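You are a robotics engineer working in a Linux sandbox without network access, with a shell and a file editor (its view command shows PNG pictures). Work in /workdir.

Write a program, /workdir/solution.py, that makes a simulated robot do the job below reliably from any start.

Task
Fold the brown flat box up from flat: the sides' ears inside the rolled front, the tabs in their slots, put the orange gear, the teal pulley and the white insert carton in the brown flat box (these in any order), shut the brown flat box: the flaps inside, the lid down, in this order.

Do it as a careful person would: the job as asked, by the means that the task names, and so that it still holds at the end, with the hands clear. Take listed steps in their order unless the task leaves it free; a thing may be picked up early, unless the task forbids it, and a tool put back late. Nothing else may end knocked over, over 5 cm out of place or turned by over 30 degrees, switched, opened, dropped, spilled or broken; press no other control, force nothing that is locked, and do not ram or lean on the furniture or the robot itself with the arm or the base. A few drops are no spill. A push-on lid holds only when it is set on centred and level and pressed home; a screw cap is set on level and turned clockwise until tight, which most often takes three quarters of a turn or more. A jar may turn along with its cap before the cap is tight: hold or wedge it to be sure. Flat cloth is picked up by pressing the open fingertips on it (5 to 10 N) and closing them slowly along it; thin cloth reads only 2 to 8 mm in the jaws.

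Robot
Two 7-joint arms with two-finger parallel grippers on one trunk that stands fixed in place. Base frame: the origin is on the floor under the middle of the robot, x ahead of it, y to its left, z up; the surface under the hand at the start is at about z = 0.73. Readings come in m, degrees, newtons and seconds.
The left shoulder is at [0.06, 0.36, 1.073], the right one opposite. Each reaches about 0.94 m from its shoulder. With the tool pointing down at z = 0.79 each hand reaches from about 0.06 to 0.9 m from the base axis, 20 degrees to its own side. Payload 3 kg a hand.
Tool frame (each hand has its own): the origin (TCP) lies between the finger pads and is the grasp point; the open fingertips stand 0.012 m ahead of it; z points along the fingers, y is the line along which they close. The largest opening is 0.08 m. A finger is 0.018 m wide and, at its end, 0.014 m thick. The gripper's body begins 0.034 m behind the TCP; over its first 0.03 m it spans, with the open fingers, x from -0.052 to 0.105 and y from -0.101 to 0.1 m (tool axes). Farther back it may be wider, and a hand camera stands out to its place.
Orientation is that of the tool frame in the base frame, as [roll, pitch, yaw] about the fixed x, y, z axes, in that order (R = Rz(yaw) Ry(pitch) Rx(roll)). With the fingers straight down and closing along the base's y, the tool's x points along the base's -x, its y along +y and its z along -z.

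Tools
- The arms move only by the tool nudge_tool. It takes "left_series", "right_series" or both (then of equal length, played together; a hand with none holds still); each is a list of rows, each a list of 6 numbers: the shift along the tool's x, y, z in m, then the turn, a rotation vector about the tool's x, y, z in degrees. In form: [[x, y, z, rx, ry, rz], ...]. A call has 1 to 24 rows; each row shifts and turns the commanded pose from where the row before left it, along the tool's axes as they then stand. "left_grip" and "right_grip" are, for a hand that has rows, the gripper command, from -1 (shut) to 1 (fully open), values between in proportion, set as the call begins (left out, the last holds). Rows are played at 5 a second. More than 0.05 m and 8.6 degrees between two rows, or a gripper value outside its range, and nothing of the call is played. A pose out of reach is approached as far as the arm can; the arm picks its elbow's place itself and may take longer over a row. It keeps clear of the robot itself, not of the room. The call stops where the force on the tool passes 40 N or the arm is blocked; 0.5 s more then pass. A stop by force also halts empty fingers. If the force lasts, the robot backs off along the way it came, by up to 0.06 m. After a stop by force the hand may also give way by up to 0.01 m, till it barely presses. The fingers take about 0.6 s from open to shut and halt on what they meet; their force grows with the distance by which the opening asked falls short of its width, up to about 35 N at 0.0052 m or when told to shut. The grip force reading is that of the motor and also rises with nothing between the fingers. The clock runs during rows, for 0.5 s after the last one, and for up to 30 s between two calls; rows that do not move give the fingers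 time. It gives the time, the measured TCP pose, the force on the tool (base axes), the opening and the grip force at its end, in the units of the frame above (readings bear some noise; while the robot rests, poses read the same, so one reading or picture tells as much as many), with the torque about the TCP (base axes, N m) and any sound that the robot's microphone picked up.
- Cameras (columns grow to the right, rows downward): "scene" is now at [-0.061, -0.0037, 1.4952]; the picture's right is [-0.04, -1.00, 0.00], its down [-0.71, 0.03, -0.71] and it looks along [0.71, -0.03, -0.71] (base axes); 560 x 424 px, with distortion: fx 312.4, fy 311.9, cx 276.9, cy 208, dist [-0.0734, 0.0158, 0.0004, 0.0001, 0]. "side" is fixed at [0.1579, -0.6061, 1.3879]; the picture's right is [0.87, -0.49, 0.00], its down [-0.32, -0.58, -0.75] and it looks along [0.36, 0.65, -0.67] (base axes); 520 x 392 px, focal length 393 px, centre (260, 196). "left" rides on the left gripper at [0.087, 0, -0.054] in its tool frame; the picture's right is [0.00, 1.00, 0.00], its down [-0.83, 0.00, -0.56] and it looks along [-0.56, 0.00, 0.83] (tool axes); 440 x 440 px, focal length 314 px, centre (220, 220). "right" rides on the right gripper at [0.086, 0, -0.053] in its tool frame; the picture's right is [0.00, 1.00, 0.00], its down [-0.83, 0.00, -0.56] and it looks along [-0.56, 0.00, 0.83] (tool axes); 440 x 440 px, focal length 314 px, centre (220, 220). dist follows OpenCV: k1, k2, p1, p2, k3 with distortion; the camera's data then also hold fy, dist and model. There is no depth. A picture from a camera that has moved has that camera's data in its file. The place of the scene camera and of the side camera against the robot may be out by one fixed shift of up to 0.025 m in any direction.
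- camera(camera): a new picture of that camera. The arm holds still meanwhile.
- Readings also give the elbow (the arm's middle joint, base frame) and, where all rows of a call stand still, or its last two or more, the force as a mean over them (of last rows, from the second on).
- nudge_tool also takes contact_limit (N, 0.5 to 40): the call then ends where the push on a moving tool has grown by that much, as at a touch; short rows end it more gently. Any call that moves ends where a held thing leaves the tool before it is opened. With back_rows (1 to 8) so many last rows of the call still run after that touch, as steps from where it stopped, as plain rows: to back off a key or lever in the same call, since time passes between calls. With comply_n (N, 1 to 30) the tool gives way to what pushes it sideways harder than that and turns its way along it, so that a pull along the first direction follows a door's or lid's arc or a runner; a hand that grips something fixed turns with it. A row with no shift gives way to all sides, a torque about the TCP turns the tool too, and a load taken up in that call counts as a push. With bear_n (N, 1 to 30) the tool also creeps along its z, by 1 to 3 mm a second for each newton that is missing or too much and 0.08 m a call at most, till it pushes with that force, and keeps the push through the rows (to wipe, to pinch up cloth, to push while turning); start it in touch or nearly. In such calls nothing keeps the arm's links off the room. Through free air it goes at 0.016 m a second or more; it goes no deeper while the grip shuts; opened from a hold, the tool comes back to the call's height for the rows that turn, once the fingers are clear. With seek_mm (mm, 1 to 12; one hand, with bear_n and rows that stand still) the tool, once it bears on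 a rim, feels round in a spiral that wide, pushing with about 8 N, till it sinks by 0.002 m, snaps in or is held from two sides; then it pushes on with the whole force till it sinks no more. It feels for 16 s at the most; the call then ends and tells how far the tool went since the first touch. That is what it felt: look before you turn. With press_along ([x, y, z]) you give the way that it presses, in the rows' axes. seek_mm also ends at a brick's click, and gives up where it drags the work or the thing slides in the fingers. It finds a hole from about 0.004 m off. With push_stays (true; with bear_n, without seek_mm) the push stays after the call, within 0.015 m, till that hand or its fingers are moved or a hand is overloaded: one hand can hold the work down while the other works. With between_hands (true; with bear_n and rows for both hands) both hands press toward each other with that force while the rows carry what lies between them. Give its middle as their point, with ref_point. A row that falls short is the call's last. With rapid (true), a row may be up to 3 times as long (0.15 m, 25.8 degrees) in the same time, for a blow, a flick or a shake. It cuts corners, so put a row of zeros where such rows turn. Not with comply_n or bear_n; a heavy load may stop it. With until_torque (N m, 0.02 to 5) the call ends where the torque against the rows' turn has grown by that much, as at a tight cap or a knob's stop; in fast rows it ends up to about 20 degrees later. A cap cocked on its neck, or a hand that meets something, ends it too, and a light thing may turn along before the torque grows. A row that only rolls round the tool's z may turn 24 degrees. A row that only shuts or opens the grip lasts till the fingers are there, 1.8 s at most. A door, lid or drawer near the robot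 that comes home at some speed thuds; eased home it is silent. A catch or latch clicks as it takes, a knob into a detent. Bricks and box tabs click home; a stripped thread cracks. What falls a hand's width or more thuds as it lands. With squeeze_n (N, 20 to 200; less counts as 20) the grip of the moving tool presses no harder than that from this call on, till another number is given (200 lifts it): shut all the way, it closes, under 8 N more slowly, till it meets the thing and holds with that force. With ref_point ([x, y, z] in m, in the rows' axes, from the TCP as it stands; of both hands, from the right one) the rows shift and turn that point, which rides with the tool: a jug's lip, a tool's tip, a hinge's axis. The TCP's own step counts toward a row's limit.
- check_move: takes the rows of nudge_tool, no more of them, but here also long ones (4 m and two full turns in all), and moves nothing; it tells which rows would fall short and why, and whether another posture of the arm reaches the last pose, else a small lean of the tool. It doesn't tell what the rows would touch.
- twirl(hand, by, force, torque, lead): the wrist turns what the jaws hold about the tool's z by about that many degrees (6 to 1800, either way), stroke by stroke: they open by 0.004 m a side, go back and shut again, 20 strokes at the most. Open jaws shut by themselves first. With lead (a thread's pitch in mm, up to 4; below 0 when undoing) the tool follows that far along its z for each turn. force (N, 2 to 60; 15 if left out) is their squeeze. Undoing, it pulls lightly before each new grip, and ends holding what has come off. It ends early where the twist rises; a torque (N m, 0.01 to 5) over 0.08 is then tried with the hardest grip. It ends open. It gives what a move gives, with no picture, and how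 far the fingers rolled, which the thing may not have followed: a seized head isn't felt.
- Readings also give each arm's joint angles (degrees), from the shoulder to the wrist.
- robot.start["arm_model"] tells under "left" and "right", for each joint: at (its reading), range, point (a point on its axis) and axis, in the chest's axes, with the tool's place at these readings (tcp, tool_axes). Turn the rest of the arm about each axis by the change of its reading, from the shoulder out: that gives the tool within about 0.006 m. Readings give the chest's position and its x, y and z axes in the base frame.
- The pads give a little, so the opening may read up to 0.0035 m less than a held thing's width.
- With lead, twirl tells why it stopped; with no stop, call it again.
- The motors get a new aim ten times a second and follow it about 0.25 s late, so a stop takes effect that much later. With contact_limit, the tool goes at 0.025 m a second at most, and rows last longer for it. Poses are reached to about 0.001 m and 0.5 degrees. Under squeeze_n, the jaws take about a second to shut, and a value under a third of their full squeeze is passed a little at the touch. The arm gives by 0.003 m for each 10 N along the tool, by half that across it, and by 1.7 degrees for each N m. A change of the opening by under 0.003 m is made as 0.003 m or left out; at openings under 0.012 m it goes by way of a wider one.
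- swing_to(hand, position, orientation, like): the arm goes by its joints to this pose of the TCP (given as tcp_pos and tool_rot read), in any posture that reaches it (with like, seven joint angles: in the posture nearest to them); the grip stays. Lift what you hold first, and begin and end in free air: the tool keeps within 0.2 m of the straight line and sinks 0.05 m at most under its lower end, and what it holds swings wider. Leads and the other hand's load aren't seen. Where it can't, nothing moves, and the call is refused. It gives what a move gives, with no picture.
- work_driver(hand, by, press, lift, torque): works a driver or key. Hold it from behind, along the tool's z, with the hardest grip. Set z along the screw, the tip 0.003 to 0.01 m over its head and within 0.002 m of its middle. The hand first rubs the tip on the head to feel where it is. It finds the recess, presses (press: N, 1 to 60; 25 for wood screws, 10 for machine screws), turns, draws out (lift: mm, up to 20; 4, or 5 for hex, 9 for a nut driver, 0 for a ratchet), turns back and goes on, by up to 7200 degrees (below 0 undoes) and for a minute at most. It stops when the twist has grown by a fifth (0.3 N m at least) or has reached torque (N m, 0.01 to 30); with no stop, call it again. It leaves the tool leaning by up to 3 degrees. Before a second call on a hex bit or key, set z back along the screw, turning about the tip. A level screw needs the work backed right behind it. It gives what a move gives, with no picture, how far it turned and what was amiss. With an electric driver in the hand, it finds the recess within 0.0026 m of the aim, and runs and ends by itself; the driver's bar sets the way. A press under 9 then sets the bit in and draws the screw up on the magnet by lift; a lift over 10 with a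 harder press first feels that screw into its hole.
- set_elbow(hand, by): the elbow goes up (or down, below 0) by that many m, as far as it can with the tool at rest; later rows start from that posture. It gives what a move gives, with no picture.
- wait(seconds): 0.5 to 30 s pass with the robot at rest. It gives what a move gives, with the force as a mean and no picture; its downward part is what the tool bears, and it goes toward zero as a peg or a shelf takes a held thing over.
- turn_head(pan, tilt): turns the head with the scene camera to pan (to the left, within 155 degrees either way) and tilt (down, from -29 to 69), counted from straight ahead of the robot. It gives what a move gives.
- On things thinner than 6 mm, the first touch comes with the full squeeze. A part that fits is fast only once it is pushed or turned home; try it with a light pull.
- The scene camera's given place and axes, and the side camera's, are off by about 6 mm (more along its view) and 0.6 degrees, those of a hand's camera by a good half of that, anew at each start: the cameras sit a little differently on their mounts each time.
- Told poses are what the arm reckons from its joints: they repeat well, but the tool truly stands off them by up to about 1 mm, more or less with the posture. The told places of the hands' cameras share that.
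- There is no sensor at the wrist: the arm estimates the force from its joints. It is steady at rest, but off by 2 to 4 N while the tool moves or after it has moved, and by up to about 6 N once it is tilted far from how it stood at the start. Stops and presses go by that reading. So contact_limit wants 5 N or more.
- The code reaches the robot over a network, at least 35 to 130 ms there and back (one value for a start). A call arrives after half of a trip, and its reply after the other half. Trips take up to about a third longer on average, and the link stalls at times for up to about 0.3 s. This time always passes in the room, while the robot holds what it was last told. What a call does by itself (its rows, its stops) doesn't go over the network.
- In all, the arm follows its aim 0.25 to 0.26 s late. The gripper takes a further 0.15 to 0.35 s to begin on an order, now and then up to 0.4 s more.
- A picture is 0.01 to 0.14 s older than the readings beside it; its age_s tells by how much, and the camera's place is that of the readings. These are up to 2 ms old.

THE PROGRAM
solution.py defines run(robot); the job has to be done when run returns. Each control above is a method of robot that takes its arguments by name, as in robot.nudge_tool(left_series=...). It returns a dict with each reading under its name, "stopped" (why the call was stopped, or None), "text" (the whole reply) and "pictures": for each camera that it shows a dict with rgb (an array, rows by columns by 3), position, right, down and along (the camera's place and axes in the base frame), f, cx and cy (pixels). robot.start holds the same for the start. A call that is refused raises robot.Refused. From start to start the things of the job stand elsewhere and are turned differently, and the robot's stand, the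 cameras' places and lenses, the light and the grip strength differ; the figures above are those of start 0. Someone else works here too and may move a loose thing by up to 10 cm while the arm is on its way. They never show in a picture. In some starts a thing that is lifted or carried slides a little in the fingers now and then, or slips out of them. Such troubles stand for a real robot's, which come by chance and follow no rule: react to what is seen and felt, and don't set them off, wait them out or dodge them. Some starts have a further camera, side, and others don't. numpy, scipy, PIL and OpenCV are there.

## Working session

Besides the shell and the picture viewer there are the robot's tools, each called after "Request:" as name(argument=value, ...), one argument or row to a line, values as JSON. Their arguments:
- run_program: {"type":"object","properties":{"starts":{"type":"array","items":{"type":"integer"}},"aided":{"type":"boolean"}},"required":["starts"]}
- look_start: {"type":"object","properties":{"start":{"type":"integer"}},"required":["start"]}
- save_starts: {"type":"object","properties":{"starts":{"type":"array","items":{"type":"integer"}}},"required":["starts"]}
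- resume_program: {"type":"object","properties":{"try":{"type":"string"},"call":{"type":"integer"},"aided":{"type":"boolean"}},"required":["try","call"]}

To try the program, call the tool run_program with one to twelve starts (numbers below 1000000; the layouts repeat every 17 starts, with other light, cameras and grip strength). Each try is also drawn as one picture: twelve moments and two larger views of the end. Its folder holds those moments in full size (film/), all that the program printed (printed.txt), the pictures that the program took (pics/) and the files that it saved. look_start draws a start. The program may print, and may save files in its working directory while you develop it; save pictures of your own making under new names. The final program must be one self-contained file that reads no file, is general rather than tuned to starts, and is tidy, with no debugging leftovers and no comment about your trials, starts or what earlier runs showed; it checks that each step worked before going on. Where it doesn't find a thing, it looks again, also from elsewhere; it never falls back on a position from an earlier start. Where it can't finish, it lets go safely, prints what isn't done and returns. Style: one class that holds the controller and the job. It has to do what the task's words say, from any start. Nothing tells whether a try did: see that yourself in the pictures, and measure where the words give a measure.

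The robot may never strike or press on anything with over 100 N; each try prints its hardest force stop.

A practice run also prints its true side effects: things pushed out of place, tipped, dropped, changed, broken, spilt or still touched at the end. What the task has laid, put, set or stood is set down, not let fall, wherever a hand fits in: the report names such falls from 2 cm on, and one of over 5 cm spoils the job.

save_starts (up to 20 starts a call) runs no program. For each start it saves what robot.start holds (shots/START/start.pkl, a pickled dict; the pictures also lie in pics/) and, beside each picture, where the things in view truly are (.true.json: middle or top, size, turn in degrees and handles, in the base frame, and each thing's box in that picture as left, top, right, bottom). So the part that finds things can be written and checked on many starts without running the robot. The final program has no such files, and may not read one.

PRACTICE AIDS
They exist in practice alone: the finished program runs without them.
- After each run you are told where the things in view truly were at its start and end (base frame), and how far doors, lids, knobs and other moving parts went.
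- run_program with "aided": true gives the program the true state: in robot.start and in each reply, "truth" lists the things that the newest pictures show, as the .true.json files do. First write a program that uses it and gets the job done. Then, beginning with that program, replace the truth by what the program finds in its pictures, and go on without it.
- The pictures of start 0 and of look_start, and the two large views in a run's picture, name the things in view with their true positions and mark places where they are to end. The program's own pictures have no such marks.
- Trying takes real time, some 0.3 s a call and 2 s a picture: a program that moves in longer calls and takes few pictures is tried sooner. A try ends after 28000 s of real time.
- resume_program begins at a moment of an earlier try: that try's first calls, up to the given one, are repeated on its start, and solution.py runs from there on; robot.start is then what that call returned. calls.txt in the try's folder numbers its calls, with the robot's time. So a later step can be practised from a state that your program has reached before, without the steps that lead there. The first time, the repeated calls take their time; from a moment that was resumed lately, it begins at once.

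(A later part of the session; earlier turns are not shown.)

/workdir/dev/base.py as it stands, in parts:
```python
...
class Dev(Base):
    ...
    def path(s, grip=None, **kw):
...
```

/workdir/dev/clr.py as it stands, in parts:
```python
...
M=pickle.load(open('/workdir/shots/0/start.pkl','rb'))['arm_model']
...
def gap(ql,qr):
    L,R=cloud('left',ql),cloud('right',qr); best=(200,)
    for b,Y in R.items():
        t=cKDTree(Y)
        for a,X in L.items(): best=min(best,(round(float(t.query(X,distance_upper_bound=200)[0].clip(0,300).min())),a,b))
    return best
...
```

Request:
run_program(
  starts=[0,8,10,12,14,15],
  aided=true,
)

```text
start 0: the program ran to its end; ended at 659 s after 351 calls; force stops 0; side effects: parts box lid is still touched; picture: runs/060_start0/film.png
truly, at the start (base frame, m): brown flat box middle [0.545, -0.053, 0.731], turned 163.0 degrees; orange gear middle [0.502, 0.215, 0.741], turned 60.0 degrees; brown flat box inside top [0.544, -0.054, 0.733], turned 163.0 degrees; teal pulley middle [0.651, 0.23, 0.74], turned 124.0 degrees; white insert carton middle [0.733, 0.132, 0.74], turned -92.0 degrees; brown flat box left back ear middle [0.618, -0.193, 0.731], turned to 0.0 degrees (shut 90.0, open 0.0); brown flat box back wall middle [0.511, -0.16, 0.731], turned to -0.0 degrees (shut 90.0, open 0.0); brown flat box left lid wing middle [0.575, -0.295, 0.731], turned to 0.0 degrees (shut 90.0, open 0.0); brown flat box left side middle [0.652, -0.086, 0.731], turned to 0.0 degrees (shut 90.0, open 0.0); brown flat box right front ear middle [0.471, 0.088, 0.731], turned to -0.0 degrees (shut 90.0, open 0.0); brown flat box lid middle [0.479, -0.262, 0.731], turned to -0.0 degrees (shut 90.0, open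 0.0); brown flat box inner wall middle [0.595, 0.109, 0.731], turned to -0.0 degrees (shut 90.0, open 0.0); brown flat box wall top middle [0.587, 0.082, 0.731], turned to -0.0 degrees (shut 90.0, open 0.0); brown flat box right back ear middle [0.404, -0.126, 0.731], turned to 0.0 degrees (shut 90.0, open 0.0); brown flat box front wall middle [0.578, 0.055, 0.731], turned to -0.0 degrees (shut 90.0, open 0.0); brown flat box right lid wing middle [0.381, -0.234, 0.731], turned to 0.0 degrees (shut 90.0, open 0.0)
truly, at the end (base frame, m): brown flat box middle [0.576, -0.072, 0.732], turned 177.0 degrees; orange gear middle [0.502, 0.215, 0.741], turned 60.0 degrees; brown flat box inside top [0.576, -0.074, 0.733], turned 177.0 degrees; teal pulley middle [0.651, 0.23, 0.74], turned 124.0 degrees; white insert carton middle [0.733, 0.132, 0.74], turned -92.0 degrees; brown flat box lid middle [0.567, -0.291, 0.731], turned to 0.0 degrees (shut 90.0, open 0.0); brown flat box front wall middle [0.581, 0.04, 0.733], turned to 2.3 degrees (shut 90.0, open 0.0); brown flat box right front ear middle [0.52, 0.016, 0.76], turned to 85.7 degrees (shut 90.0, open 0.0); brown flat box left front ear middle [0.641, 0.011, 0.761], turned to 85.3 degrees (shut 90.0, open 0.0); brown flat box wall top middle [0.583, 0.067, 0.736], turned to 49.6 degrees (shut 90.0, open 0.0); brown flat box inner wall middle [0.583, 0.082, 0.761], turned to 9.0 degrees (shut 90.0, open 0.0); brown flat box back wall middle [0.572, -0.184, 0.731], turned to -0.0 degrees (shut 90.0, open 0.0); brown flat box left lid wing middle [0.668, -0.299, 0.732], turned to 0.3 degrees (shut 90.0, open 0.0); brown flat box right lid wing middle [0.465, -0.29, 0.732], turned to 0.1 degrees (shut 90.0,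 open 0.0); brown flat box left back ear middle [0.634, -0.16, 0.761], turned to 85.8 degrees (shut 90.0, open 0.0); brown flat box right back ear middle [0.512, -0.155, 0.76], turned to 85.7 degrees (shut 90.0, open 0.0)
truly, parts that move: brown flat box left back ear turns from 90 (shut) to 0 (open) degrees: 0 at the start, -6.7 to 145.8 on the way, 85.8 at the end; brown flat box back wall turns from 90 (shut) to 0 (open) degrees: -0 at the start, -0.6 to 6.8 on the way, -0 at the end; brown flat box left lid wing turns from 90 (shut) to 0 (open) degrees: 0 at the start, 0 to 0.3 on the way, 0.3 at the end; brown flat box left side turns from 90 (shut) to 0 (open) degrees: 0 at the start, 0 to 139.2 on the way, 82.3 at the end; brown flat box right front ear turns from 90 (shut) to 0 (open) degrees: -0 at the start, -9.5 to 146.1 on the way, 85.7 at the end; brown flat box lid turns from 90 (shut) to 0 (open) degrees: -0 at the start, -0 to 2.4 on the way, 0 at the end; brown flat box inner wall turns from 90 (shut) to 0 (open) degrees: -0 at the start, -0 to 24.4 on the way, 9 at the end; brown flat box wall top turns from 90 (shut) to 0 (open) degrees: -0 at the start, -0.1 to 105 on the way, 49.6 at the end

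start 8: the program ran to its end; ended at 112 s after 50 calls; force stops 0; side effects: none; picture: runs/060_start8/film.png
truly, at the start (base frame, m): brown flat box middle [0.546, -0.118, 0.731], turned 173.0 degrees; orange gear middle [0.477, 0.177, 0.741], turned 77.0 degrees; brown flat box inside top [0.545, -0.12, 0.733], turned 173.0 degrees; teal pulley middle [0.699, 0.102, 0.74], turned 79.0 degrees; white insert carton middle [0.78, 0.073, 0.74], turned -104.0 degrees; brown flat box back wall middle [0.532, -0.23, 0.731], turned to -0.0 degrees (shut 90.0, open 0.0); brown flat box right side middle [0.434, -0.105, 0.731], turned to 0.0 degrees (shut 90.0, open 0.0); brown flat box right back ear middle [0.421, -0.215, 0.731], turned to 0.0 degrees (shut 90.0, open 0.0); brown flat box left side middle [0.657, -0.132, 0.731], turned to 0.0 degrees (shut 90.0, open 0.0); brown flat box front wall middle [0.559, -0.007, 0.731], turned to -0.0 degrees (shut 90.0, open 0.0); brown flat box left back ear middle [0.643, -0.243, 0.731], turned to 0.0 degrees (shut 90.0, open 0.0); brown flat box right front ear middle [0.448, 0.007, 0.731], turned to -0.0 degrees (shut 90.0, open 0.0); brown flat box wall top middle [0.563, 0.022, 0.731], turned to -0.0 degrees (shut 90.0, open 0.0); brown flat box lid middle [0.519, -0.336, 0.731], turned to 0.0 degrees (shut 90.0, open 0.0); brown flat box right lid wing middle [0.417, -0.327, 0.731], turned to 0.0 degrees (shut 90.0, open 0.0); brown flat box inner wall middle [0.566, 0.05, 0.731], turned to -0.0 degrees (shut 90.0, open 0.0)
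truly, at the end (base frame, m): brown flat box middle [0.546, -0.118, 0.732], turned 173.0 degrees; orange gear middle [0.477, 0.177, 0.741], turned 77.0 degrees; brown flat box inside top [0.546, -0.12, 0.733], turned 173.0 degrees; teal pulley middle [0.699, 0.102, 0.74], turned 79.0 degrees; white insert carton middle [0.78, 0.073, 0.74], turned -104.0 degrees; brown flat box front wall middle [0.56, -0.007, 0.732], turned to 0.0 degrees (shut 90.0, open 0.0); brown flat box wall top middle [0.563, 0.022, 0.732], turned to -0.0 degrees (shut 90.0, open 0.0); brown flat box inner wall middle [0.567, 0.05, 0.732], turned to -0.0 degrees (shut 90.0, open 0.0); brown flat box right front ear middle [0.448, 0.007, 0.732], turned to 0.0 degrees (shut 90.0, open 0.0); brown flat box left front ear middle [0.671, -0.02, 0.732], turned to 0.0 degrees (shut 90.0, open 0.0); brown flat box right side middle [0.434, -0.104, 0.732], turned to 0.0 degrees (shut 90.0, open 0.0); brown flat box left side middle [0.657, -0.132, 0.732], turned to 0.0 degrees (shut 90.0, open 0.0); brown flat box back wall middle [0.532, -0.23, 0.732], turned to 0.0 degrees (shut 90.0, open 0.0); brown flat box right back ear middle [0.421, -0.215, 0.732], turned to 0.0 degrees (shut 90.0, open 0.0); brown flat box left back ear middle [0.643, -0.243, 0.732], turned to 0.0 degrees (shut 90.0, open 0.0); brown flat box lid middle [0.519, -0.336, 0.731], turned to -0.0 degrees (shut 90.0, open 0.0)
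truly, parts that move: brown flat box back wall turns from 90 (shut) to 0 (open) degrees: -0 at the start, -0 to -0 on the way, 0 at the end; brown flat box right side turns from 90 (shut) to 0 (open) degrees: 0 at the start, 0 to 0 on the way, 0 at the end; brown flat box right back ear turns from 90 (shut) to 0 (open) degrees: 0 at the start, 0 to 0 on the way, 0 at the end; brown flat box left side turns from 90 (shut) to 0 (open) degrees: 0 at the start, 0 to 0 on the way, 0 at the end; brown flat box front wall turns from 90 (shut) to 0 (open) degrees: -0 at the start, -0 to -0 on the way, 0 at the end; brown flat box left back ear turns from 90 (shut) to 0 (open) degrees: 0 at the start, 0 to 0 on the way, 0 at the end; brown flat box right front ear turns from 90 (shut) to 0 (open) degrees: -0 at the start, -0 to -0 on the way, 0 at the end; brown flat box wall top turns from 90 (shut) to 0 (open) degrees: -0 at the start, -0 to -0 on the way, -0 at the end
Trouble: right hand out of reach, approached as far as the arm can

start 10: the program ran to its end; ended at 797 s after 431 calls; force stops 0; side effects: parts box lid is still touched; picture: runs/060_start10/film.png
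truly, at the start (base frame, m): brown flat box middle [0.707, -0.135, 0.731], turned 174.0 degrees; orange gear middle [0.564, 0.077, 0.741], turned -82.0 degrees; brown flat box inside top [0.707, -0.137, 0.733], turned 174.0 degrees; teal pulley middle [0.685, 0.159, 0.74], turned 19.0 degrees; white insert carton middle [0.802, 0.125, 0.74], turned -83.0 degrees; brown flat box right back ear middle [0.583, -0.234, 0.731], turned to 0.0 degrees (shut 90.0, open 0.0); brown flat box right side middle [0.595, -0.123, 0.731], turned to 0.0 degrees (shut 90.0, open 0.0); brown flat box right lid wing middle [0.582, -0.345, 0.731], turned to 0.0 degrees (shut 90.0, open 0.0); brown flat box right front ear middle [0.608, -0.011, 0.731], turned to -0.0 degrees (shut 90.0, open 0.0); brown flat box back wall middle [0.695, -0.247, 0.731], turned to -0.0 degrees (shut 90.0, open 0.0); brown flat box inner wall middle [0.725, 0.033, 0.731], turned to -0.0 degrees (shut 90.0, open 0.0); brown flat box lid middle [0.683, -0.353, 0.731], turned to 0.0 degrees (shut 90.0, open 0.0); brown flat box wall top middle [0.722, 0.005, 0.731], turned to -0.0 degrees (shut 90.0, open 0.0); brown flat box front wall middle [0.719, -0.024, 0.731], turned to -0.0 degrees (shut 90.0, open 0.0)
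truly, at the end (base frame, m): brown flat box middle [0.664, 0.019, 0.731], turned -179.0 degrees; orange gear middle [0.633, -0.011, 0.744], turned -33.0 degrees; brown flat box inside top [0.664, 0.018, 0.733], turned -179.0 degrees; teal pulley middle [0.701, -0.01, 0.743], turned 50.0 degrees; white insert carton middle [0.665, 0.044, 0.743], turned -1.0 degrees; brown flat box lid middle [0.666, -0.2, 0.731], turned to 0.0 degrees (shut 90.0, open 0.0); brown flat box back wall middle [0.665, -0.093, 0.731], turned to -0.0 degrees (shut 90.0, open 0.0); brown flat box left lid wing middle [0.748, -0.202, 0.751], turned to 90.5 degrees (shut 90.0, open 0.0); brown flat box right lid wing middle [0.585, -0.204, 0.751], turned to 93.1 degrees (shut 90.0, open 0.0); brown flat box left back ear middle [0.723, -0.066, 0.758], turned to 85.2 degrees (shut 90.0, open 0.0); brown flat box right back ear middle [0.607, -0.066, 0.757], turned to 86.4 degrees (shut 90.0, open 0.0); brown flat box lid flap middle [0.667, -0.302, 0.731], turned to 0.0 degrees (shut 90.0, open 0.0); brown flat box left side middle [0.751, 0.02, 0.757], turned to 88.7 degrees (shut 90.0, open 0.0); brown flat box right side middle [0.577, 0.019, 0.757], turned to 90.3 degrees (shut 90.0, open 0.0); brown flat box inner wall middle [0.663, 0.099, 0.759], turned to 99.5 degrees (shut 90.0, open 0.0); brown flat box wall top middle [0.663, 0.103, 0.783], turned to 79.6 degrees (shut 90.0, open 0.0)
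truly, parts that move: brown flat box right back ear turns from 90 (shut) to 0 (open) degrees: 0 at the start, -10.8 to 146.8 on the way, 86.4 at the end; brown flat box right side turns from 90 (shut) to 0 (open) degrees: 0 at the start, 0 to 141.2 on the way, 90.3 at the end; brown flat box right lid wing turns from 90 (shut) to 0 (open) degrees: 0 at the start, 0 to 156.6 on the way, 93.1 at the end; brown flat box right front ear turns from 90 (shut) to 0 (open) degrees: -0 at the start, -10.5 to 145.3 on the way, 89.6 at the end; brown flat box back wall turns from 90 (shut) to 0 (open) degrees: -0 at the start, -0.9 to 0.4 on the way, -0 at the end; brown flat box inner wall turns from 90 (shut) to 0 (open) degrees: -0 at the start, -0 to 122.7 on the way, 99.5 at the end; brown flat box lid turns from 90 (shut) to 0 (open) degrees: 0 at the start, 0 to 0.8 on the way, 0 at the end; brown flat box wall top turns from 90 (shut) to 0 (open) degrees: -0 at the start, -0.2 to 80 on the way, 79.6 at the end
Trouble: stopped in row 2 (left hand): the arm was blocked (hand on something outside); the commanded pose is now the measured one

start 12: the program ran to its end; ended at 820 s after 436 calls; force stops 0; side effects: none; picture: runs/060_start12/film.png
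truly, at the start (base frame, m): brown flat box middle [0.658, -0.178, 0.731], turned -144.0 degrees; orange gear middle [0.564, 0.092, 0.741], turned 111.0 degrees; brown flat box inside top [0.659, -0.18, 0.733], turned -144.0 degrees; teal pulley middle [0.764, 0.111, 0.74], turned 66.0 degrees; white insert carton middle [0.812, 0.031, 0.74], turned -79.0 degrees; brown flat box right front ear middle [0.502, -0.154, 0.731], turned to -0.0 degrees (shut 90.0, open 0.0); brown flat box right side middle [0.568, -0.245, 0.731], turned to 0.0 degrees (shut 90.0, open 0.0); brown flat box front wall middle [0.592, -0.088, 0.731], turned to -0.0 degrees (shut 90.0, open 0.0); brown flat box right back ear middle [0.634, -0.335, 0.731], turned to 0.0 degrees (shut 90.0, open 0.0); brown flat box wall top middle [0.575, -0.065, 0.731], turned to -0.0 degrees (shut 90.0, open 0.0); brown flat box inner wall middle [0.558, -0.042, 0.731], turned to -0.0 degrees (shut 90.0, open 0.0); brown flat box left front ear middle [0.682, -0.021, 0.731], turned to -0.0 degrees (shut 90.0, open 0.0); brown flat box back wall middle [0.725, -0.269, 0.731], turned to -0.0 degrees (shut 90.0, open 0.0); brown flat box left side middle [0.749, -0.112, 0.731], turned to 0.0 degrees (shut 90.0, open 0.0); brown flat box right lid wing middle [0.708, -0.418, 0.731], turned to 0.0 degrees (shut 90.0, open 0.0); brown flat box lid middle [0.788, -0.355, 0.731], turned to 0.0 degrees (shut 90.0, open 0.0)
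truly, at the end (base frame, m): brown flat box middle [0.607, -0.052, 0.731], turned 180.0 degrees; orange gear middle [0.575, -0.08, 0.744], turned 161.0 degrees; brown flat box inside top [0.607, -0.053, 0.733], turned 180.0 degrees; teal pulley middle [0.645, -0.083, 0.743], turned 86.0 degrees; white insert carton middle [0.61, -0.024, 0.743], turned -91.0 degrees; brown flat box lid middle [0.607, -0.058, 0.78], turned to 94.0 degrees (shut 90.0, open 0.0); brown flat box right lid wing middle [0.526, -0.055, 0.76], turned to 92.2 degrees (shut 90.0, open 0.0); brown flat box right side middle [0.521, -0.051, 0.757], turned to 89.6 degrees (shut 90.0, open 0.0); brown flat box wall top middle [0.608, 0.032, 0.783], turned to 79.8 degrees (shut 90.0, open 0.0); brown flat box right back ear middle [0.549, -0.135, 0.757], turned to 89.5 degrees (shut 90.0, open 0.0); brown flat box back wall middle [0.607, -0.139, 0.757], turned to 88.0 degrees (shut 90.0, open 0.0); brown flat box right front ear middle [0.55, 0.032, 0.757], turned to 89.6 degrees (shut 90.0, open 0.0); brown flat box inner wall middle [0.608, 0.028, 0.759], turned to 99.2 degrees (shut 90.0, open 0.0); brown flat box lid flap middle [0.608, 0.024, 0.756], turned to 85.8 degrees (shut 90.0, open 0.0); brown flat box front wall middle [0.608, 0.035, 0.757], turned to 89.5 degrees (shut 90.0, open 0.0); brown flat box left back ear middle [0.665, -0.135, 0.757], turned to 90.2 degrees (shut 90.0, open 0.0)
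truly, parts that move: brown flat box right front ear turns from 90 (shut) to 0 (open) degrees: -0 at the start, -8.5 to 146.9 on the way, 89.6 at the end; brown flat box right side turns from 90 (shut) to 0 (open) degrees: 0 at the start, 0 to 140.2 on the way, 89.6 at the end; brown flat box front wall turns from 90 (shut) to 0 (open) degrees: -0 at the start, -0.1 to 92.1 on the way, 89.5 at the end; brown flat box right back ear turns from 90 (shut) to 0 (open) degrees: 0 at the start, -8.8 to 145.7 on the way, 89.5 at the end; brown flat box wall top turns from 90 (shut) to 0 (open) degrees: -0 at the start, -0.1 to 80.6 on the way, 79.8 at the end; brown flat box inner wall turns from 90 (shut) to 0 (open) degrees: -0 at the start, -0 to 123.2 on the way, 99.2 at the end; brown flat box left front ear turns from 90 (shut) to 0 (open) degrees: -0 at the start, -6.7 to 146.1 on the way, 89.6 at the end; brown flat box back wall turns from 90 (shut) to 0 (open) degrees: -0 at the start, -0.5 to 90.5 on the way, 88 at the end

start 14: the program ran to its end; ended at 822 s after 435 calls; force stops 0; side effects: none; picture: runs/060_start14/film.png
truly, at the start (base frame, m): brown flat box middle [0.632, -0.194, 0.731], turned -142.0 degrees; orange gear middle [0.524, 0.032, 0.741], turned 58.0 degrees; brown flat box inside top [0.633, -0.196, 0.733], turned -142.0 degrees; teal pulley middle [0.618, 0.049, 0.74], turned 85.0 degrees; white insert carton middle [0.694, 0.065, 0.74], turned -51.0 degrees; brown flat box right side middle [0.543, -0.263, 0.731], turned to 0.0 degrees (shut 90.0, open 0.0); brown flat box right back ear middle [0.612, -0.351, 0.731], turned to 0.0 degrees (shut 90.0, open 0.0); brown flat box right front ear middle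 [0.474, -0.174, 0.731], turned to -0.0 degrees (shut 90.0, open 0.0); brown flat box back wall middle [0.701, -0.283, 0.731], turned to -0.0 degrees (shut 90.0, open 0.0); brown flat box left front ear middle [0.651, -0.037, 0.731], turned to -0.0 degrees (shut 90.0, open 0.0); brown flat box front wall middle [0.563, -0.106, 0.731], turned to -0.0 degrees (shut 90.0, open 0.0); brown flat box right lid wing middle [0.688, -0.433, 0.731], turned to 0.0 degrees (shut 90.0, open 0.0); brown flat box wall top middle [0.545, -0.083, 0.731], turned to -0.0 degrees (shut 90.0, open 0.0); brown flat box inner wall middle [0.527, -0.061, 0.731], turned to -0.0 degrees (shut 90.0, open 0.0); brown flat box lid middle [0.766, -0.367, 0.731], turned to 0.0 degrees (shut 90.0, open 0.0); brown flat box left side middle [0.72, -0.126, 0.731], turned to 0.0 degrees (shut 90.0, open 0.0)
truly, at the end (base frame, m): brown flat box middle [0.528, -0.122, 0.731], turned 180.0 degrees; orange gear middle [0.496, -0.151, 0.744], turned 118.0 degrees; brown flat box inside top [0.528, -0.124, 0.733], turned 180.0 degrees; teal pulley middle [0.564, -0.151, 0.743], turned 125.0 degrees; white insert carton middle [0.529, -0.095, 0.743], turned -89.0 degrees; brown flat box lid middle [0.528, -0.129, 0.78], turned to 94.0 degrees (shut 90.0, open 0.0); brown flat box right lid wing middle [0.447, -0.126, 0.76], turned to 92.0 degrees (shut 90.0, open 0.0); brown flat box right side middle [0.441, -0.122, 0.757], turned to 89.6 degrees (shut 90.0, open 0.0); brown flat box wall top middle [0.528, -0.038, 0.783], turned to 79.6 degrees (shut 90.0, open 0.0); brown flat box right back ear middle [0.47, -0.205, 0.757], turned to 89.5 degrees (shut 90.0, open 0.0); brown flat box back wall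 middle [0.528, -0.21, 0.757], turned to 87.7 degrees (shut 90.0, open 0.0); brown flat box right front ear middle [0.471, -0.038, 0.757], turned to 89.6 degrees (shut 90.0, open 0.0); brown flat box inner wall middle [0.528, -0.042, 0.759], turned to 99.5 degrees (shut 90.0, open 0.0); brown flat box lid flap middle [0.528, -0.047, 0.757], turned to 85.8 degrees (shut 90.0, open 0.0); brown flat box front wall middle [0.528, -0.035, 0.757], turned to 89.5 degrees (shut 90.0, open 0.0); brown flat box left back ear middle [0.586, -0.205, 0.757], turned to 89.7 degrees (shut 90.0, open 0.0)
truly, parts that move: brown flat box right side turns from 90 (shut) to 0 (open) degrees: 0 at the start, 0 to 141 on the way, 89.6 at the end; brown flat box right back ear turns from 90 (shut) to 0 (open) degrees: 0 at the start, -10.4 to 146.2 on the way, 89.5 at the end; brown flat box right front ear turns from 90 (shut) to 0 (open) degrees: -0 at the start, -10.2 to 146.4 on the way, 89.6 at the end; brown flat box back wall turns from 90 (shut) to 0 (open) degrees: -0 at the start, -0.5 to 90.5 on the way, 87.7 at the end; brown flat box left front ear turns from 90 (shut) to 0 (open) degrees: -0 at the start, -5.9 to 147.2 on the way, 89.6 at the end; brown flat box front wall turns from 90 (shut) to 0 (open) degrees: -0 at the start, -0.2 to 92.2 on the way, 89.5 at the end; brown flat box right lid wing turns from 90 (shut) to 0 (open) degrees: 0 at the start, 0 to 155.6 on the way, 92 at the end; brown flat box wall top turns from 90 (shut) to 0 (open) degrees: -0 at the start, -0.2 to 80.2 on the way, 79.6 at the end

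start 15: the program ran to its end; ended at 865 s after 466 calls; force stops 0; side effects: none; picture: runs/060_start15/film.png
truly, at the start (base frame, m): brown flat box middle [0.656, -0.003, 0.731], turned 159.0 degrees; orange gear middle [0.603, 0.249, 0.741], turned 93.0 degrees; brown flat box inside top [0.656, -0.005, 0.733], turned 159.0 degrees; teal pulley middle [0.763, 0.27, 0.74], turned 96.0 degrees; white insert carton middle [0.854, 0.154, 0.74], turned -45.0 degrees; brown flat box right front ear middle [0.591, 0.142, 0.731], turned to -0.0 degrees (shut 90.0, open 0.0); brown flat box lid middle [0.579, -0.208, 0.731], turned to -0.0 degrees (shut 90.0, open 0.0); brown flat box right lid wing middle [0.483, -0.176, 0.731], turned to 0.0 degrees (shut 90.0, open 0.0); brown flat box back wall middle [0.617, -0.108, 0.731], turned to -0.0 degrees (shut 90.0, open 0.0); brown flat box right back ear middle [0.512, -0.068, 0.731], turned to 0.0 degrees (shut 90.0, open 0.0); brown flat box inner wall middle [0.716, 0.156, 0.731], turned to -0.0 degrees (shut 90.0, open 0.0); brown flat box right side middle [0.551, 0.036, 0.731], turned to 0.0 degrees (shut 90.0, open 0.0); brown flat box wall top middle [0.706, 0.129, 0.731], turned to -0.0 degrees (shut 90.0, open 0.0); brown flat box front wall middle [0.696, 0.102, 0.731], turned to -0.0 degrees (shut 90.0, open 0.0); brown flat box lid flap middle [0.543, -0.304, 0.731], turned to 0.0 degrees (shut 90.0, open 0.0); brown flat box left lid wing middle [0.673, -0.247, 0.731], turned to 0.0 degrees (shut 90.0, open 0.0)
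truly, at the end (base frame, m): brown flat box middle [0.665, 0.024, 0.731], turned 180.0 degrees; orange gear middle [0.632, -0.003, 0.744], turned 122.0 degrees; brown flat box inside top [0.665, 0.023, 0.733], turned 180.0 degrees; teal pulley middle [0.7, -0.004, 0.743], turned 124.0 degrees; white insert carton middle [0.664, 0.052, 0.743], turned 179.0 degrees; brown flat box lid middle [0.665, 0.017, 0.781], turned to 93.6 degrees (shut 90.0, open 0.0); brown flat box right lid wing middle [0.584, 0.02, 0.761], turned to 92.4 degrees (shut 90.0, open 0.0); brown flat box right side middle [0.578, 0.025, 0.757], turned to 89.7 degrees (shut 90.0, open 0.0); brown flat box wall top middle [0.665, 0.108, 0.783], turned to 81.4 degrees (shut 90.0, open 0.0); brown flat box right back ear middle [0.606, -0.059, 0.757], turned to 89.5 degrees (shut 90.0, open 0.0); brown flat box back wall middle [0.664, -0.063, 0.757], turned to 87.6 degrees (shut 90.0, open 0.0); brown flat box right front ear middle [0.608, 0.108, 0.757], turned to 89.6 degrees (shut 90.0, open 0.0); brown flat box lid flap middle [0.665, 0.1, 0.758], turned to 86.2 degrees (shut 90.0, open 0.0); brown flat box inner wall middle [0.665, 0.104, 0.758], turned to 97.7 degrees (shut 90.0, open 0.0); brown flat box front wall middle [0.665, 0.111, 0.757], turned to 89.5 degrees (shut 90.0, open 0.0); brown flat box left lid wing middle [0.746, 0.02, 0.761], turned to 92.1 degrees (shut 90.0, open 0.0)
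truly, parts that move: brown flat box right front ear turns from 90 (shut) to 0 (open) degrees: -0 at the start, -6.7 to 146.3 on the way, 89.6 at the end; brown flat box lid turns from 90 (shut) to 0 (open) degrees: -0 at the start, -0.6 to 93.6 on the way, 93.6 at the end; brown flat box right lid wing turns from 90 (shut) to 0 (open) degrees: 0 at the start, 0 to 156.5 on the way, 92.4 at the end; brown flat box back wall turns from 90 (shut) to 0 (open) degrees: -0 at the start, -1.6 to 90.5 on the way, 87.6 at the end; brown flat box right back ear turns from 90 (shut) to 0 (open) degrees: 0 at the start, -6.7 to 144.1 on the way, 89.5 at the end; brown flat box inner wall turns from 90 (shut) to 0 (open) degrees: -0 at the start, -0 to 110.7 on the way, 97.7 at the end; brown flat box right side turns from 90 (shut) to 0 (open) degrees: 0 at the start, 0 to 139.2 on the way, 89.7 at the end; brown flat box wall top turns from 90 (shut) to 0 (open) degrees: -0 at the start, -0.2 to 95.4 on the way, 81.4 at the end
Trouble: stopped in row 2 (right hand): the arm was blocked; the commanded pose is now the measured one
```

```bash
cd /workdir; for d in $(ls -d runs/* | tail -6); do echo $d; grep -E "STOP|TROUBLE|FAILED|GIVE|END|SHORT|heard|shut |Error|plan" $d/log.txt | grep -v "left the tool" | cut -c1-200; done
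```

```text
runs/060_start0
   plan [545.1 -52.  -17.4] -> [565. -70.   0.] edge 398
   FAILED 170
   FAILED 240
   FAILED 295
   FAILED 350
GIVE UP
END 351 t 659 err [0.3 0.1 0.3] LI 0/0 FR 50/2 nfe 86/86 ffe 86/85 RI 50/50 iw 50/9 BA 0/-0 fw 0/0 nw 0/0 fbe 86/86 nbe 86/86
runs/060_start10
   plan [ 707.  -136.5   -5.6] -> [ 615. -165.    0.] edge 500
   heard 202 click, click
   plan [ 625.9 -160.3   -0.3] -> [610. -70.   0.] edge 500
   plan [611.9 -69.    0.7] -> [665.  15.   0.] edge 500
   STOP 302 stopped in row 2 (left hand): the arm was blocked (hand on something outside); the commanded pose is now the m [   3.1 -154.1    5.1] [0.2 2.3 3.1] [ -86.7 -208.6    4.5] [-1.1 -0.9  2.1]
   TROUBLE 302 stopped in row 2 (left hand): the arm was blocked (hand on something outside); t
   plan [659.8  14.    1.8] -> None edge 500
   FAILED 396
   FAILED 413
   FAILED 430
GIVE UP
END 431 t 797 err [-1.1 -1.4  0.2] LI 0/0 BA 0/-0 fw 91/90 nw 92/93 fbe 86/85 nbe 86/86 FL -0/0 fs 90/89 ns 90/90 iw 96/100 RI 84/80
runs/060_start12
   plan [ 657.8 -178.1   36.4] -> [ 615. -150.    0.] edge 500
   heard 195 click, click
   plan [ 626.1 -150.    -1. ] -> [610. -65.   0.] edge 500
   plan [610.4 -64.1  -0.2] -> None edge 500
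   FAILED 371
   shut 94.0
END 436 t 820 err [-1.6  2.1  0. ] LI 79/94 nw 94/92 ns 90/90 RI 84/80 nbe 86/90 BA 99/88 nfe 90/90 iw 96/99 FL 85/86 FR 90/90 fbe 86/90
runs/060_start14
   plan [ 631.5 -193.9   38. ] -> [ 570. -205.    0.] edge 400
   heard 203 click, click
   plan [ 582.2 -198.9   -1.2] -> [ 530. -135.    0.] edge 400
   plan [ 529.6 -135.3    0. ] -> None edge 400
   FAILED 369
   shut 94.0
END 435 t 822 err [ 0.1  1.6 -0.1] LI 91/94 nw 92/92 ns 90/90 RI 84/80 nbe 86/90 BA 86/88 nfe 90/90 iw 96/100 FL 85/86 FR 90/90 fbe 86/90
runs/060_start15
   plan [656.9  -2.3 -20.8] -> [650. -65.   0.] edge 498
   heard 221 click, click
   plan [660.5 -59.4  -1.6] -> [665.  15.   0.] edge 498
   plan [665.2  14.7  -0.3] -> None edge 498
   STOP 324 stopped in row 2 (right hand): the arm was blocked; the commanded pose is now the measured one [  -0.6 -153.8    6. ] [-0.3  0.5  1.3] [ -92.2 -207.3   19. ] [ 1.  -0.7  0.6]
   TROUBLE 324 stopped in row 2 (right hand): the arm was blocked; the commanded pose is now th
   plan [660.8  13.8   1.2] -> None edge 498
   shut 93.6
END 466 t 865 err [-0.5  1.9 -0.4] LI 92/94 nw 93/92 ns 90/90 RI 84/81 nbe 86/90 BA 87/88 nfe 90/90 FL 85/86 iw 96/98 FR 90/90 fw 94/92
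runs/060_start8
   FAILED 21
   FAILED 41
   SHORT 49 right row 20 (row 20: joint 1, 7 at its end (1 is at the shoulder); short by 0.004 m and 5.0 degrees)
   TROUBLE 49 right hand out of reach, approached as far as the arm can
GIVE UP
END 50 t 112 err [-0.5 -0.7  0.1] FR 0/0 RI 0/-0 iw 0/-0 nfe 0/0 ffe 0/0 ns 0/0 fs 0/0 BA 0/0 nbe 0/0 fbe 0/0 LI 0/-0
```

```bash
cd /workdir
cp -r src bak/src_060; grep -A3 "^0 " runs/060_start8/log.txt | cut -c1-200; sed -n '/^11 /,$p' runs/060_start0/log.txt | cut -c1-170 | head -24; for s in 10 12 14 15; do echo; echo $s; sed -n '/^21 /,/^22 /p' runs/060_start$s/log.txt | cut -c1-130; done; sed -n '/^23 /,$p' runs/060_start12/log.txt | cut -c1-170; python3 dev/clr.py 060 18
```

```text
0 the cameras calibrated call 0 t 0
   cal [ 97.9  96.5  98.   97.7   0.  100.   93.7] table 730.0 err [-1.  -0.5  0.4] 
   FAILED 21
   cal [ 97.9  97.1  99.2 100.    0.  100.   99. ] table 730.0 err [-0.6 -0.4  0.2] 
11 the front raised call 153 t 322
   look 155 l 1.00 [575.4 -72.1  -2.3] err [ 0.4  0.9 -0.3] 
   look 170 l 0.99 [575.4 -71.8  -2.4] err [-0.6  1.2 -0.4] iw 8/5
   FAILED 170
   look 172 l 0.99 [576.  -72.2  -2.4] err [-0.   0.8 -0.4] iw 8/5 RI -1/3
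   look 186 l 0.99 [575.6 -71.9  -2.4] err [-0.4  1.1 -0.4] iw 23/9 RI -1/13
12 the front rolled over and its tabs in their slots call 186 t 386
   look 188 l 1.00 [575.9 -72.3  -2.5] err [-0.1  0.7 -0.5] iw 22/9 RI -1/13
   FAILED 240
   look 243 l 0.96 [576.  -71.9  -2.6] err [-0.   1.1 -0.6] iw 46/9 RI 12/48
   FAILED 295
   look 298 l 0.96 [576.3 -71.9  -2.7] err [0.3 1.1 0.3] iw 43/9 RI 16/49
   FAILED 350
GIVE UP
END 351 t 659 err [0.3 0.1 0.3] LI 0/0 FR 50/2 nfe 86/86 ffe 86/85 RI 50/50 iw 50/9 BA 0/-0 fw 0/0 nw 0/0 fbe 86/86 nbe 86/86

10
21 the front flap bent call 370 t 690
   look 381 r 0.99 [663.2  17.6   1.2] err [-0.8 -2.4  0.2] RI 84/80
   look 396 r 0.99 [662.7  17.6   1.2] err [-1.3 -2.4  0.2] FL 0/1 RI 84/80
   FAILED 396
   look 399 r 1.00 [662.3  17.8   1.3] err [-1.7 -1.2  0.3] FL 1/1 RI 84/80
   look 413 r 0.97 [662.8  17.5   1.3] err [-1.2 -1.5  0.3] FL -0/0 RI 84/80
   FAILED 413
   look 416 r 0.99 [663.4  17.4   1.1] err [-0.6 -1.6  0.1] FL -0/0 RI 84/80
   look 430 r 1.00 [662.9  17.6   1.2] err [-1.1 -1.4  0.2] FL -0/0 RI 84/80
   FAILED 430
GIVE UP
END 431 t 797 err [-1.1 -1.4  0.2] LI 0/0 BA 0/-0 fw 91/90 nw 92/93 fbe 86/85 nbe 86/86 FL -0/0 fs 90/89 ns 90/90 iw 96/100 RI 84/

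12
21 the front flap bent call 344 t 627
   look 355 r 1.00 [607.3 -61.7   0. ] err [-1.7  0.3  0. ] RI 84/80
   look 371 r 1.00 [607.5 -61.7  -0. ] err [-1.5  0.3 -0. ] FL 3/2 RI 84/80
   FAILED 371
   look 374 r 1.00 [606.5 -62.1   0.1] err [-2.5 -0.1  0.1] FL 4/2 RI 84/80
   look 388 r 0.99 [607.1 -61.6   0. ] err [-1.9  0.4  0. ] FL 16/17 RI 84/80
   look 396 r 0.95 [607.8 -59.7  -0.1] err [-1.2  2.3 -0.1] FL 54/57 RI 84/80
22 the lid raised call 396 t 720

14
21 the front flap bent call 340 t 624
   look 351 r 1.00 [ 528.6 -133.7   -0. ] err [-0.4  0.3 -0. ] RI 84/80
   look 369 r 1.00 [ 528.9 -133.9   -0.1] err [-0.1  0.1 -0.1] FL 1/1 RI 84/80
   FAILED 369
   look 372 r 1.00 [ 527.9 -133.9    0. ] err [-1.1  0.1  0. ] FL 1/1 RI 84/80
   look 388 r 1.00 [ 528.4 -133.4   -0.1] err [-0.6  0.6 -0.1] FL 16/17 RI 84/80
   look 396 r 0.99 [ 528.1 -132.4   -0. ] err [-0.9  1.6 -0. ] FL 57/59 RI 84/80
22 the lid raised call 396 t 720

15
21 the front flap bent call 391 t 702
   look 402 r 1.00 [666.4  17.1  -0.4] err [ 1.4  1.1 -0.4] 
   look 419 r 1.00 [666.5  17.   -0.4] err [ 1.5  1.  -0.4] FL 15/14
   look 427 r 0.99 [666.9  18.4  -0.4] err [ 1.9  2.4 -0.4] FL 56/58
22 the lid raised call 427 t 763
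23 the flaps inside and the lid down call 413 t 751
   look 433 r 0.75 [605.4 -49.9   0. ] err [-1.6  2.1  0. ] LI 79/94 RI 84/80 BA 99/88 fbe 86/90
   shut 94.0
END 436 t 820 err [-1.6  2.1  0. ] LI 79/94 nw 94/92 ns 90/90 RI 84/80 nbe 86/90 BA 99/88 nfe 90/90 iw 96/99 FL 85/86 FR 90/90 fbe 86/90
060_start0 4:1 l5-l5@79 5:10 l5-l5@97 6:2 l5-l5@103 7:7 l5-l5@114 9:6 l5-l5@140
060_start10 19:2 l5-l5@299 20:15 hand-hand@358 21:4 hand-hand@426
060_start12 19:1 l5-l5@306 20:14 hand-hand@332 21:4 hand-hand@367
060_start14 19:14 l6-l5@295 20:17 hand-hand@328 21:5 hand-hand@365
060_start15 19:2 l5-l5@324 20:17 hand-hand@376 21:9 hand-hand@415
060_start8 
```

```bash
cd /workdir && cat dev/clr.py; for c in 79 97 103 114; do grep "^$c " runs/060_start0/joints.txt; done; grep -E "^(285|290|295|299|302) " runs/060_start10/joints.txt;  grep -E "^(306) " runs/060_start12/joints.txt; grep -E "^(295) " runs/060_start14/joints.txt
```

```text
# offline arm-arm clearance from logged joint angles
import sys,pickle,glob,numpy as np
from scipy.spatial.transform import Rotation as Rot
from scipy.spatial import cKDTree
M=pickle.load(open('/workdir/shots/0/start.pkl','rb'))['arm_model']
def cyl(a,b,r,r2=None,d=9):
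    a,b=np.array(a,float),np.array(b,float); r2=r2 or r; L=np.linalg.norm(b-a); z=(b-a)/L; x=np.cross(z,[.3,.5,.8]); x/=np.linalg.norm(x); y=np.cross(z,x); P=[]
    for t in np.linspace(0,1,int(L/d)+2):
        R=r+(r2-r)*t
        for q in ([R] if 0<t<1 else np.arange(R-5,0,-d)):
            for p in np.linspace(0,2*np.pi,int(2*np.pi*q/d)+2)[1:]: P.append(a+t*(b-a)+q*(np.cos(p)*x+np.sin(p)*y))
    return np.array(P)
def box(*R,d=8):
    G=np.stack(np.meshgrid(*[np.linspace(a,b,int(abs(b-a)/d)+2) for a,b in R],indexing='ij'),-1); m=np.ones(G.shape[:3],bool); m[1:-1,1:-1,1:-1]=0; return G[m]
def links(h):
    m=M[h]; P=1000*np.array(m['point']); A=np.array(m['axis']); w=P[4]; z5=A[4]*np.sign(A[4]@(w-P[3])); y5=A[5]*(1 if h=='right' else -1)
    T=np.array(m['tool_axes']).T; tcp=1000*np.array(m['tcp']); z=T[:,2]; c=tcp-207*z
    l5=np.r_[cyl(w+45*y5,w+124*y5,50),cyl(w+88*y5-30*z5,w+50*y5-170*z5,38,42),cyl(w-170*z5+15*y5,w-300*z5,55)]
    l6=np.r_[cyl(w-44*y5,w+45*y5,48),cyl(c-80*z,c+50*z,44)]
    l7=cyl(c+50*z,c+107*z,44)
    hand=np.r_[box((-20,20),(-101,101),(-34,-60)),box((-31,31),(-100,100),(-60,-100)),box((-52,-20),(-25,25),(-44,-90)),box((30,105),(-22,22),(-57,-85)),box((-9,9),(-54,54),(12,-34))]
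    return {'l5':(5,l5),'l6':(6,l6),'l7':(7,l7),'hand':(7,tcp+hand@T.T)}
LK={h:links(h) for h in M}
def cloud(h,q):
    m=M[h]; P=1000*np.array(m['point']); A=np.array(m['axis']); out={}
    for n,(k,X) in LK[h].items():
        for j in range(k-1,-1,-1): X=P[j]+Rot.from_rotvec(A[j]*np.radians(q[j]-m['at'][j])).apply(X-P[j])
        out[n]=X
    return out
def gap(ql,qr):
    L,R=cloud('left',ql),cloud('right',qr); best=(200,)
    for b,Y in R.items():
        t=cKDTree(Y)
        for a,X in L.items(): best=min(best,(round(float(t.query(X,distance_upper_bound=200)[0].clip(0,300).min())),a,b))
    return best
if __name__=='__main__':
    lim=int(sys.argv[2]) if len(sys.argv)>2 else 30
    for d in sorted(glob.glob('/workdir/runs/%s*'%sys.argv[1])):
        try: J=[l.split(' ',2) for l in open(d+'/joints.txt')]
        except FileNotFoundError:
            J=[(f[-12:],'',repr([r['left_joint angles'],r['right_joint angles']])) for f in sorted(glob.glob(d+'/see*.pkl')) for r in [pickle.load(open(f,'rb'))[1]]]
        best={}
        for n,k,q in J:
            g=gap(*eval(q))
            if g[0]<lim: best[k or n]=min(best.get(k or n,(999,)),(*g,n))
        print(d[14:],' '.join('%s:%d %s-%s@%s'%(k,*v) for k,v in best.items()))
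79 4 [[22.9, 46.8, 15.2, 105.8, 50.2, 19.5, -106.8], [28.6, 39.5, -8.5, 107.6, 48.9, 36.2, -107.2]]
97 5 [[22.6, 38.3, 3.7, 118.5, 33.9, 20.7, -99.2], [33.8, 37.7, -5.5, 113.4, 52.4, 29.3, -104.8]]
103 6 [[22.6, 38.3, 3.7, 118.5, 34.0, 20.6, -99.0], [36.0, 31.8, 4.9, 130.0, 81.6, 11.9, -127.1]]
114 7 [[22.6, 38.4, 3.7, 118.5, 34.1, 20.5, -98.7], [61.8, 51.9, -42.2, 104.8, 49.6, 44.3, 51.5]]
285 18 [[20.2, -27.3, -27.3, 156.4, -16.4, 49.2, 6.3], [16.1, 31.7, 14.8, 118.3, 13.6, 24.5, -73.5]]
290 19 [[38.4, 64.2, -1.5, 67.6, 24.9, 39.1, -69.5], [-5.0, -19.1, -18.7, 151.4, -8.1, 47.1, -107.6]]
295 19 [[38.1, 65.5, -1.1, 66.6, 24.7, 38.9, -69.6], [-5.0, -19.1, -18.7, 151.4, -8.1, 47.1, -107.6]]
299 19 [[38.1, 65.5, -1.1, 66.6, 24.6, 38.9, -69.6], [-18.9, 38.5, 31.6, 130.0, 13.7, 12.0, -98.4]]
302 19 [[39.3, 65.4, -2.9, 66.6, 27.1, 39.4, -70.7], [-19.1, 40.7, 31.2, 128.4, 9.5, 11.9, -95.1]]
306 19 [[31.7, 69.0, 19.5, 65.0, -6.4, 35.5, -47.9], [5.4, 28.3, 4.7, 136.6, 66.3, 21.1, -144.4]]
295 19 [[44.8, 67.7, 11.9, 65.5, 2.1, 33.3, -43.6], [-5.5, 23.0, 6.7, 147.5, 69.6, 20.6, -157.1]]
```

```bash
cd /workdir && cat > dev/ik.py <<'E'
import sys; sys.path.insert(0,'/workdir/dev')
from clr import *
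def fk(h,q):
    m=M[h]; P=1000*np.array(m['point']); A=np.array(m['axis']); R=np.eye(3); t=np.zeros(3); ps=[]; ax=[]
    for j in range(7):
        ps.append(R@P[j]+t); ax.append(R@A[j]); r=Rot.from_rotvec(A[j]*np.radians(q[j]-m['at'][j])).as_matrix(); t=t+R@(P[j]-r@P[j]); R=R@r
    p=R@(1000*np.array(m['tcp']))+t; T=R@np.array(m['tool_axes']).T; ps=np.array(ps); ax=np.array(ax)
    return p+[0,0,1073],T,np.r_[np.cross(ax,p-ps).T/300,ax.T],ps+[0,0,1073],ax
def solve(h,q,p,T):
    q=np.array(q,float)
    for _ in range(60):
        a,B,J,*_=fk(h,q); e=np.r_[(p-a)/300,Rot.from_matrix(T@B.T).as_rotvec()]
        if np.abs(e).max()<1e-4: break
        d=J.T@np.linalg.solve(J@J.T+1e-4*np.eye(6),e); q+=np.degrees(d*min(1,.1/np.abs(d).max()))
    return q
def inrange(h,q): r=np.array(M[h]['range']); return ((q>r[:,0])&(q<r[:,1])).all()
def swivel(h,q,n=6,step=12):
    p,T,*_=fk(h,q); out=[np.array(q,float)]
    for s in (-1,1):
        x=np.array(q,float); last=None
        for _ in range(n):
            v=np.linalg.svd(fk(h,x)[2])[2][-1]
            if last is None: v*=s*np.sign((fk(h,x+v)[3][3]-fk(h,x)[3][3])[1])*(1 if h=='left' else -1)
            elif v@last<0: v=-v
            last=v; x=solve(h,x+step*v,p,T)
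            if not inrange(h,x): break
            out=[x]+out if s<0 else out+[x]
    return out
def Q(run,n): return eval([l for l in open(glob.glob(f'/workdir/runs/{run}*')[0]+'/joints.txt') if l.startswith(f'{n} ')][0].split(' ',2)[2])
E
python3 - <<'E'
exec(open('/workdir/dev/ik.py').read())
np.set_printoptions(precision=0,suppress=True,linewidth=200)
print(M['left']['range'],M['right']['range'])
for run,n in (('060_start0',79),('060_start0',103),('060_start10',299),('060_start12',306)):
    ql,qr=Q(run,n); print(run,n)
    for h,q in (('left',ql),('right',qr)):
        p,T,_,ps,ax=fk(h,q); print(' ',h,'tcp',p,'elbow',ps[3],'wrist',ps[4],'bulge',100*ax[5]*(1 if h=='right' else -1))
    print('  L', [(tuple(int(x) for x in fk('left',x)[3][3][1:]),gap(x,qr)[0]) for x in swivel('left',ql,4,16)])
    print('  R', [(tuple(int(x) for x in fk('right',x)[3][3][1:]),gap(ql,x)[0]) for x in swivel('right',qr,4,16)])
E
```

```text
[[-164.0, 164.0], [-99.0, 99.0], [-164.0, 164.0], [6.0, 174.0], [-164.0, 164.0], [-33.0, 179.0], [-209.0, 119.0]] [[-164.0, 164.0], [-99.0, 99.0], [-164.0, 164.0], [6.0, 174.0], [-164.0, 164.0], [-33.0, 179.0], [-209.0, 119.0]]
060_start0 79
  left tcp [577. -44. 747.] elbow [ 314.  229. 1231.] wrist [496.  41. 938.] bulge [ 26. -84.  48.]
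  right tcp [ 644. -111.  786.] elbow [ 298. -244. 1265.] wrist [ 566. -164.  990.] bulge [32. 88. 35.]
  L [((138, 1223), 1), ((161, 1230), 2), ((184, 1233), 2), ((206, 1233), 3), ((229, 1231), 1), ((250, 1226), 8), ((270, 1220), 23), ((288, 1212), 35), ((306, 1204), 35)]
  R [((-140, 1220), 10), ((-167, 1239), 9), ((-193, 1251), 6), ((-219, 1260), 3), ((-244, 1264), 1), ((-269, 1266), 3), ((-293, 1266), 2), ((-317, 1263), 2), ((-341, 1257), 2)]
060_start0 103
  left tcp [584. 102. 747.] elbow [ 298.  255. 1270.] wrist [498. 145. 950.] bulge [ 11. -96.  25.]
  right tcp [469. -53. 751.] elbow [ 247. -215. 1298.] wrist [389. -75. 960.] bulge [63. 71. 32.]
  L [((157, 1249), 9), ((183, 1259), 4), ((208, 1265), 4), ((231, 1269), 2), ((254, 1270), 2), ((277, 1269), 2), ((298, 1266), 10), ((320, 1261), 25), ((341, 1255), 36)]
  R [((-128, 1278), 3), ((-151, 1288), 3), ((-173, 1294), 2), ((-194, 1297), 2), ((-215, 1298), 2), ((-236, 1296), 2), ((-257, 1292), 5), ((-274, 1288), 12), ((-288, 1285), 27)]
060_start10 299
  left tcp [ 670. -135.  746.] elbow [ 314.  163. 1129.] wrist [586. -42. 933.] bulge [-34. -89.  29.]
  right tcp [ 575. -199.  756.] elbow [ 312. -401. 1277.] wrist [ 482. -267.  949.] bulge [12. 92. 38.]
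  L [((107, 1100), 1), ((119, 1111), 1), ((132, 1120), 2), ((147, 1126), 2), ((162, 1129), 2), ((178, 1128), 5), ((195, 1125), 13), ((212, 1119), 21), ((228, 1109), 21)]
  R [((-309, 1292), 2), ((-333, 1290), 2), ((-357, 1287), 1), ((-379, 1282), 1), ((-400, 1276), 2), ((-420, 1269), 8), ((-439, 1261), 21), ((-459, 1250), 21), ((-480, 1238), 21)]
060_start12 306
  left tcp [ 611. -215.  746.] elbow [ 320.  167. 1114.] wrist [544. -94. 923.] bulge [-67. -71.  23.]
  right tcp [ 517. -277.  747.] elbow [ 281. -332. 1312.] wrist [ 456. -289.  964.] bulge [81. 53. 26.]
  L [((111, 1115), 2), ((124, 1119), 1), ((138, 1120), 2), ((152, 1118), 1), ((166, 1113), 1), ((181, 1105), 11), ((194, 1095), 20), ((207, 1081), 20), ((218, 1066), 20)]
  R [((-223, 1294), 7), ((-253, 1303), 5), ((-281, 1308), 5), ((-307, 1311), 4), ((-332, 1312), 1), ((-357, 1311), 2), ((-382, 1308), 2), ((-405, 1303), 3), ((-426, 1299), 2)]
```

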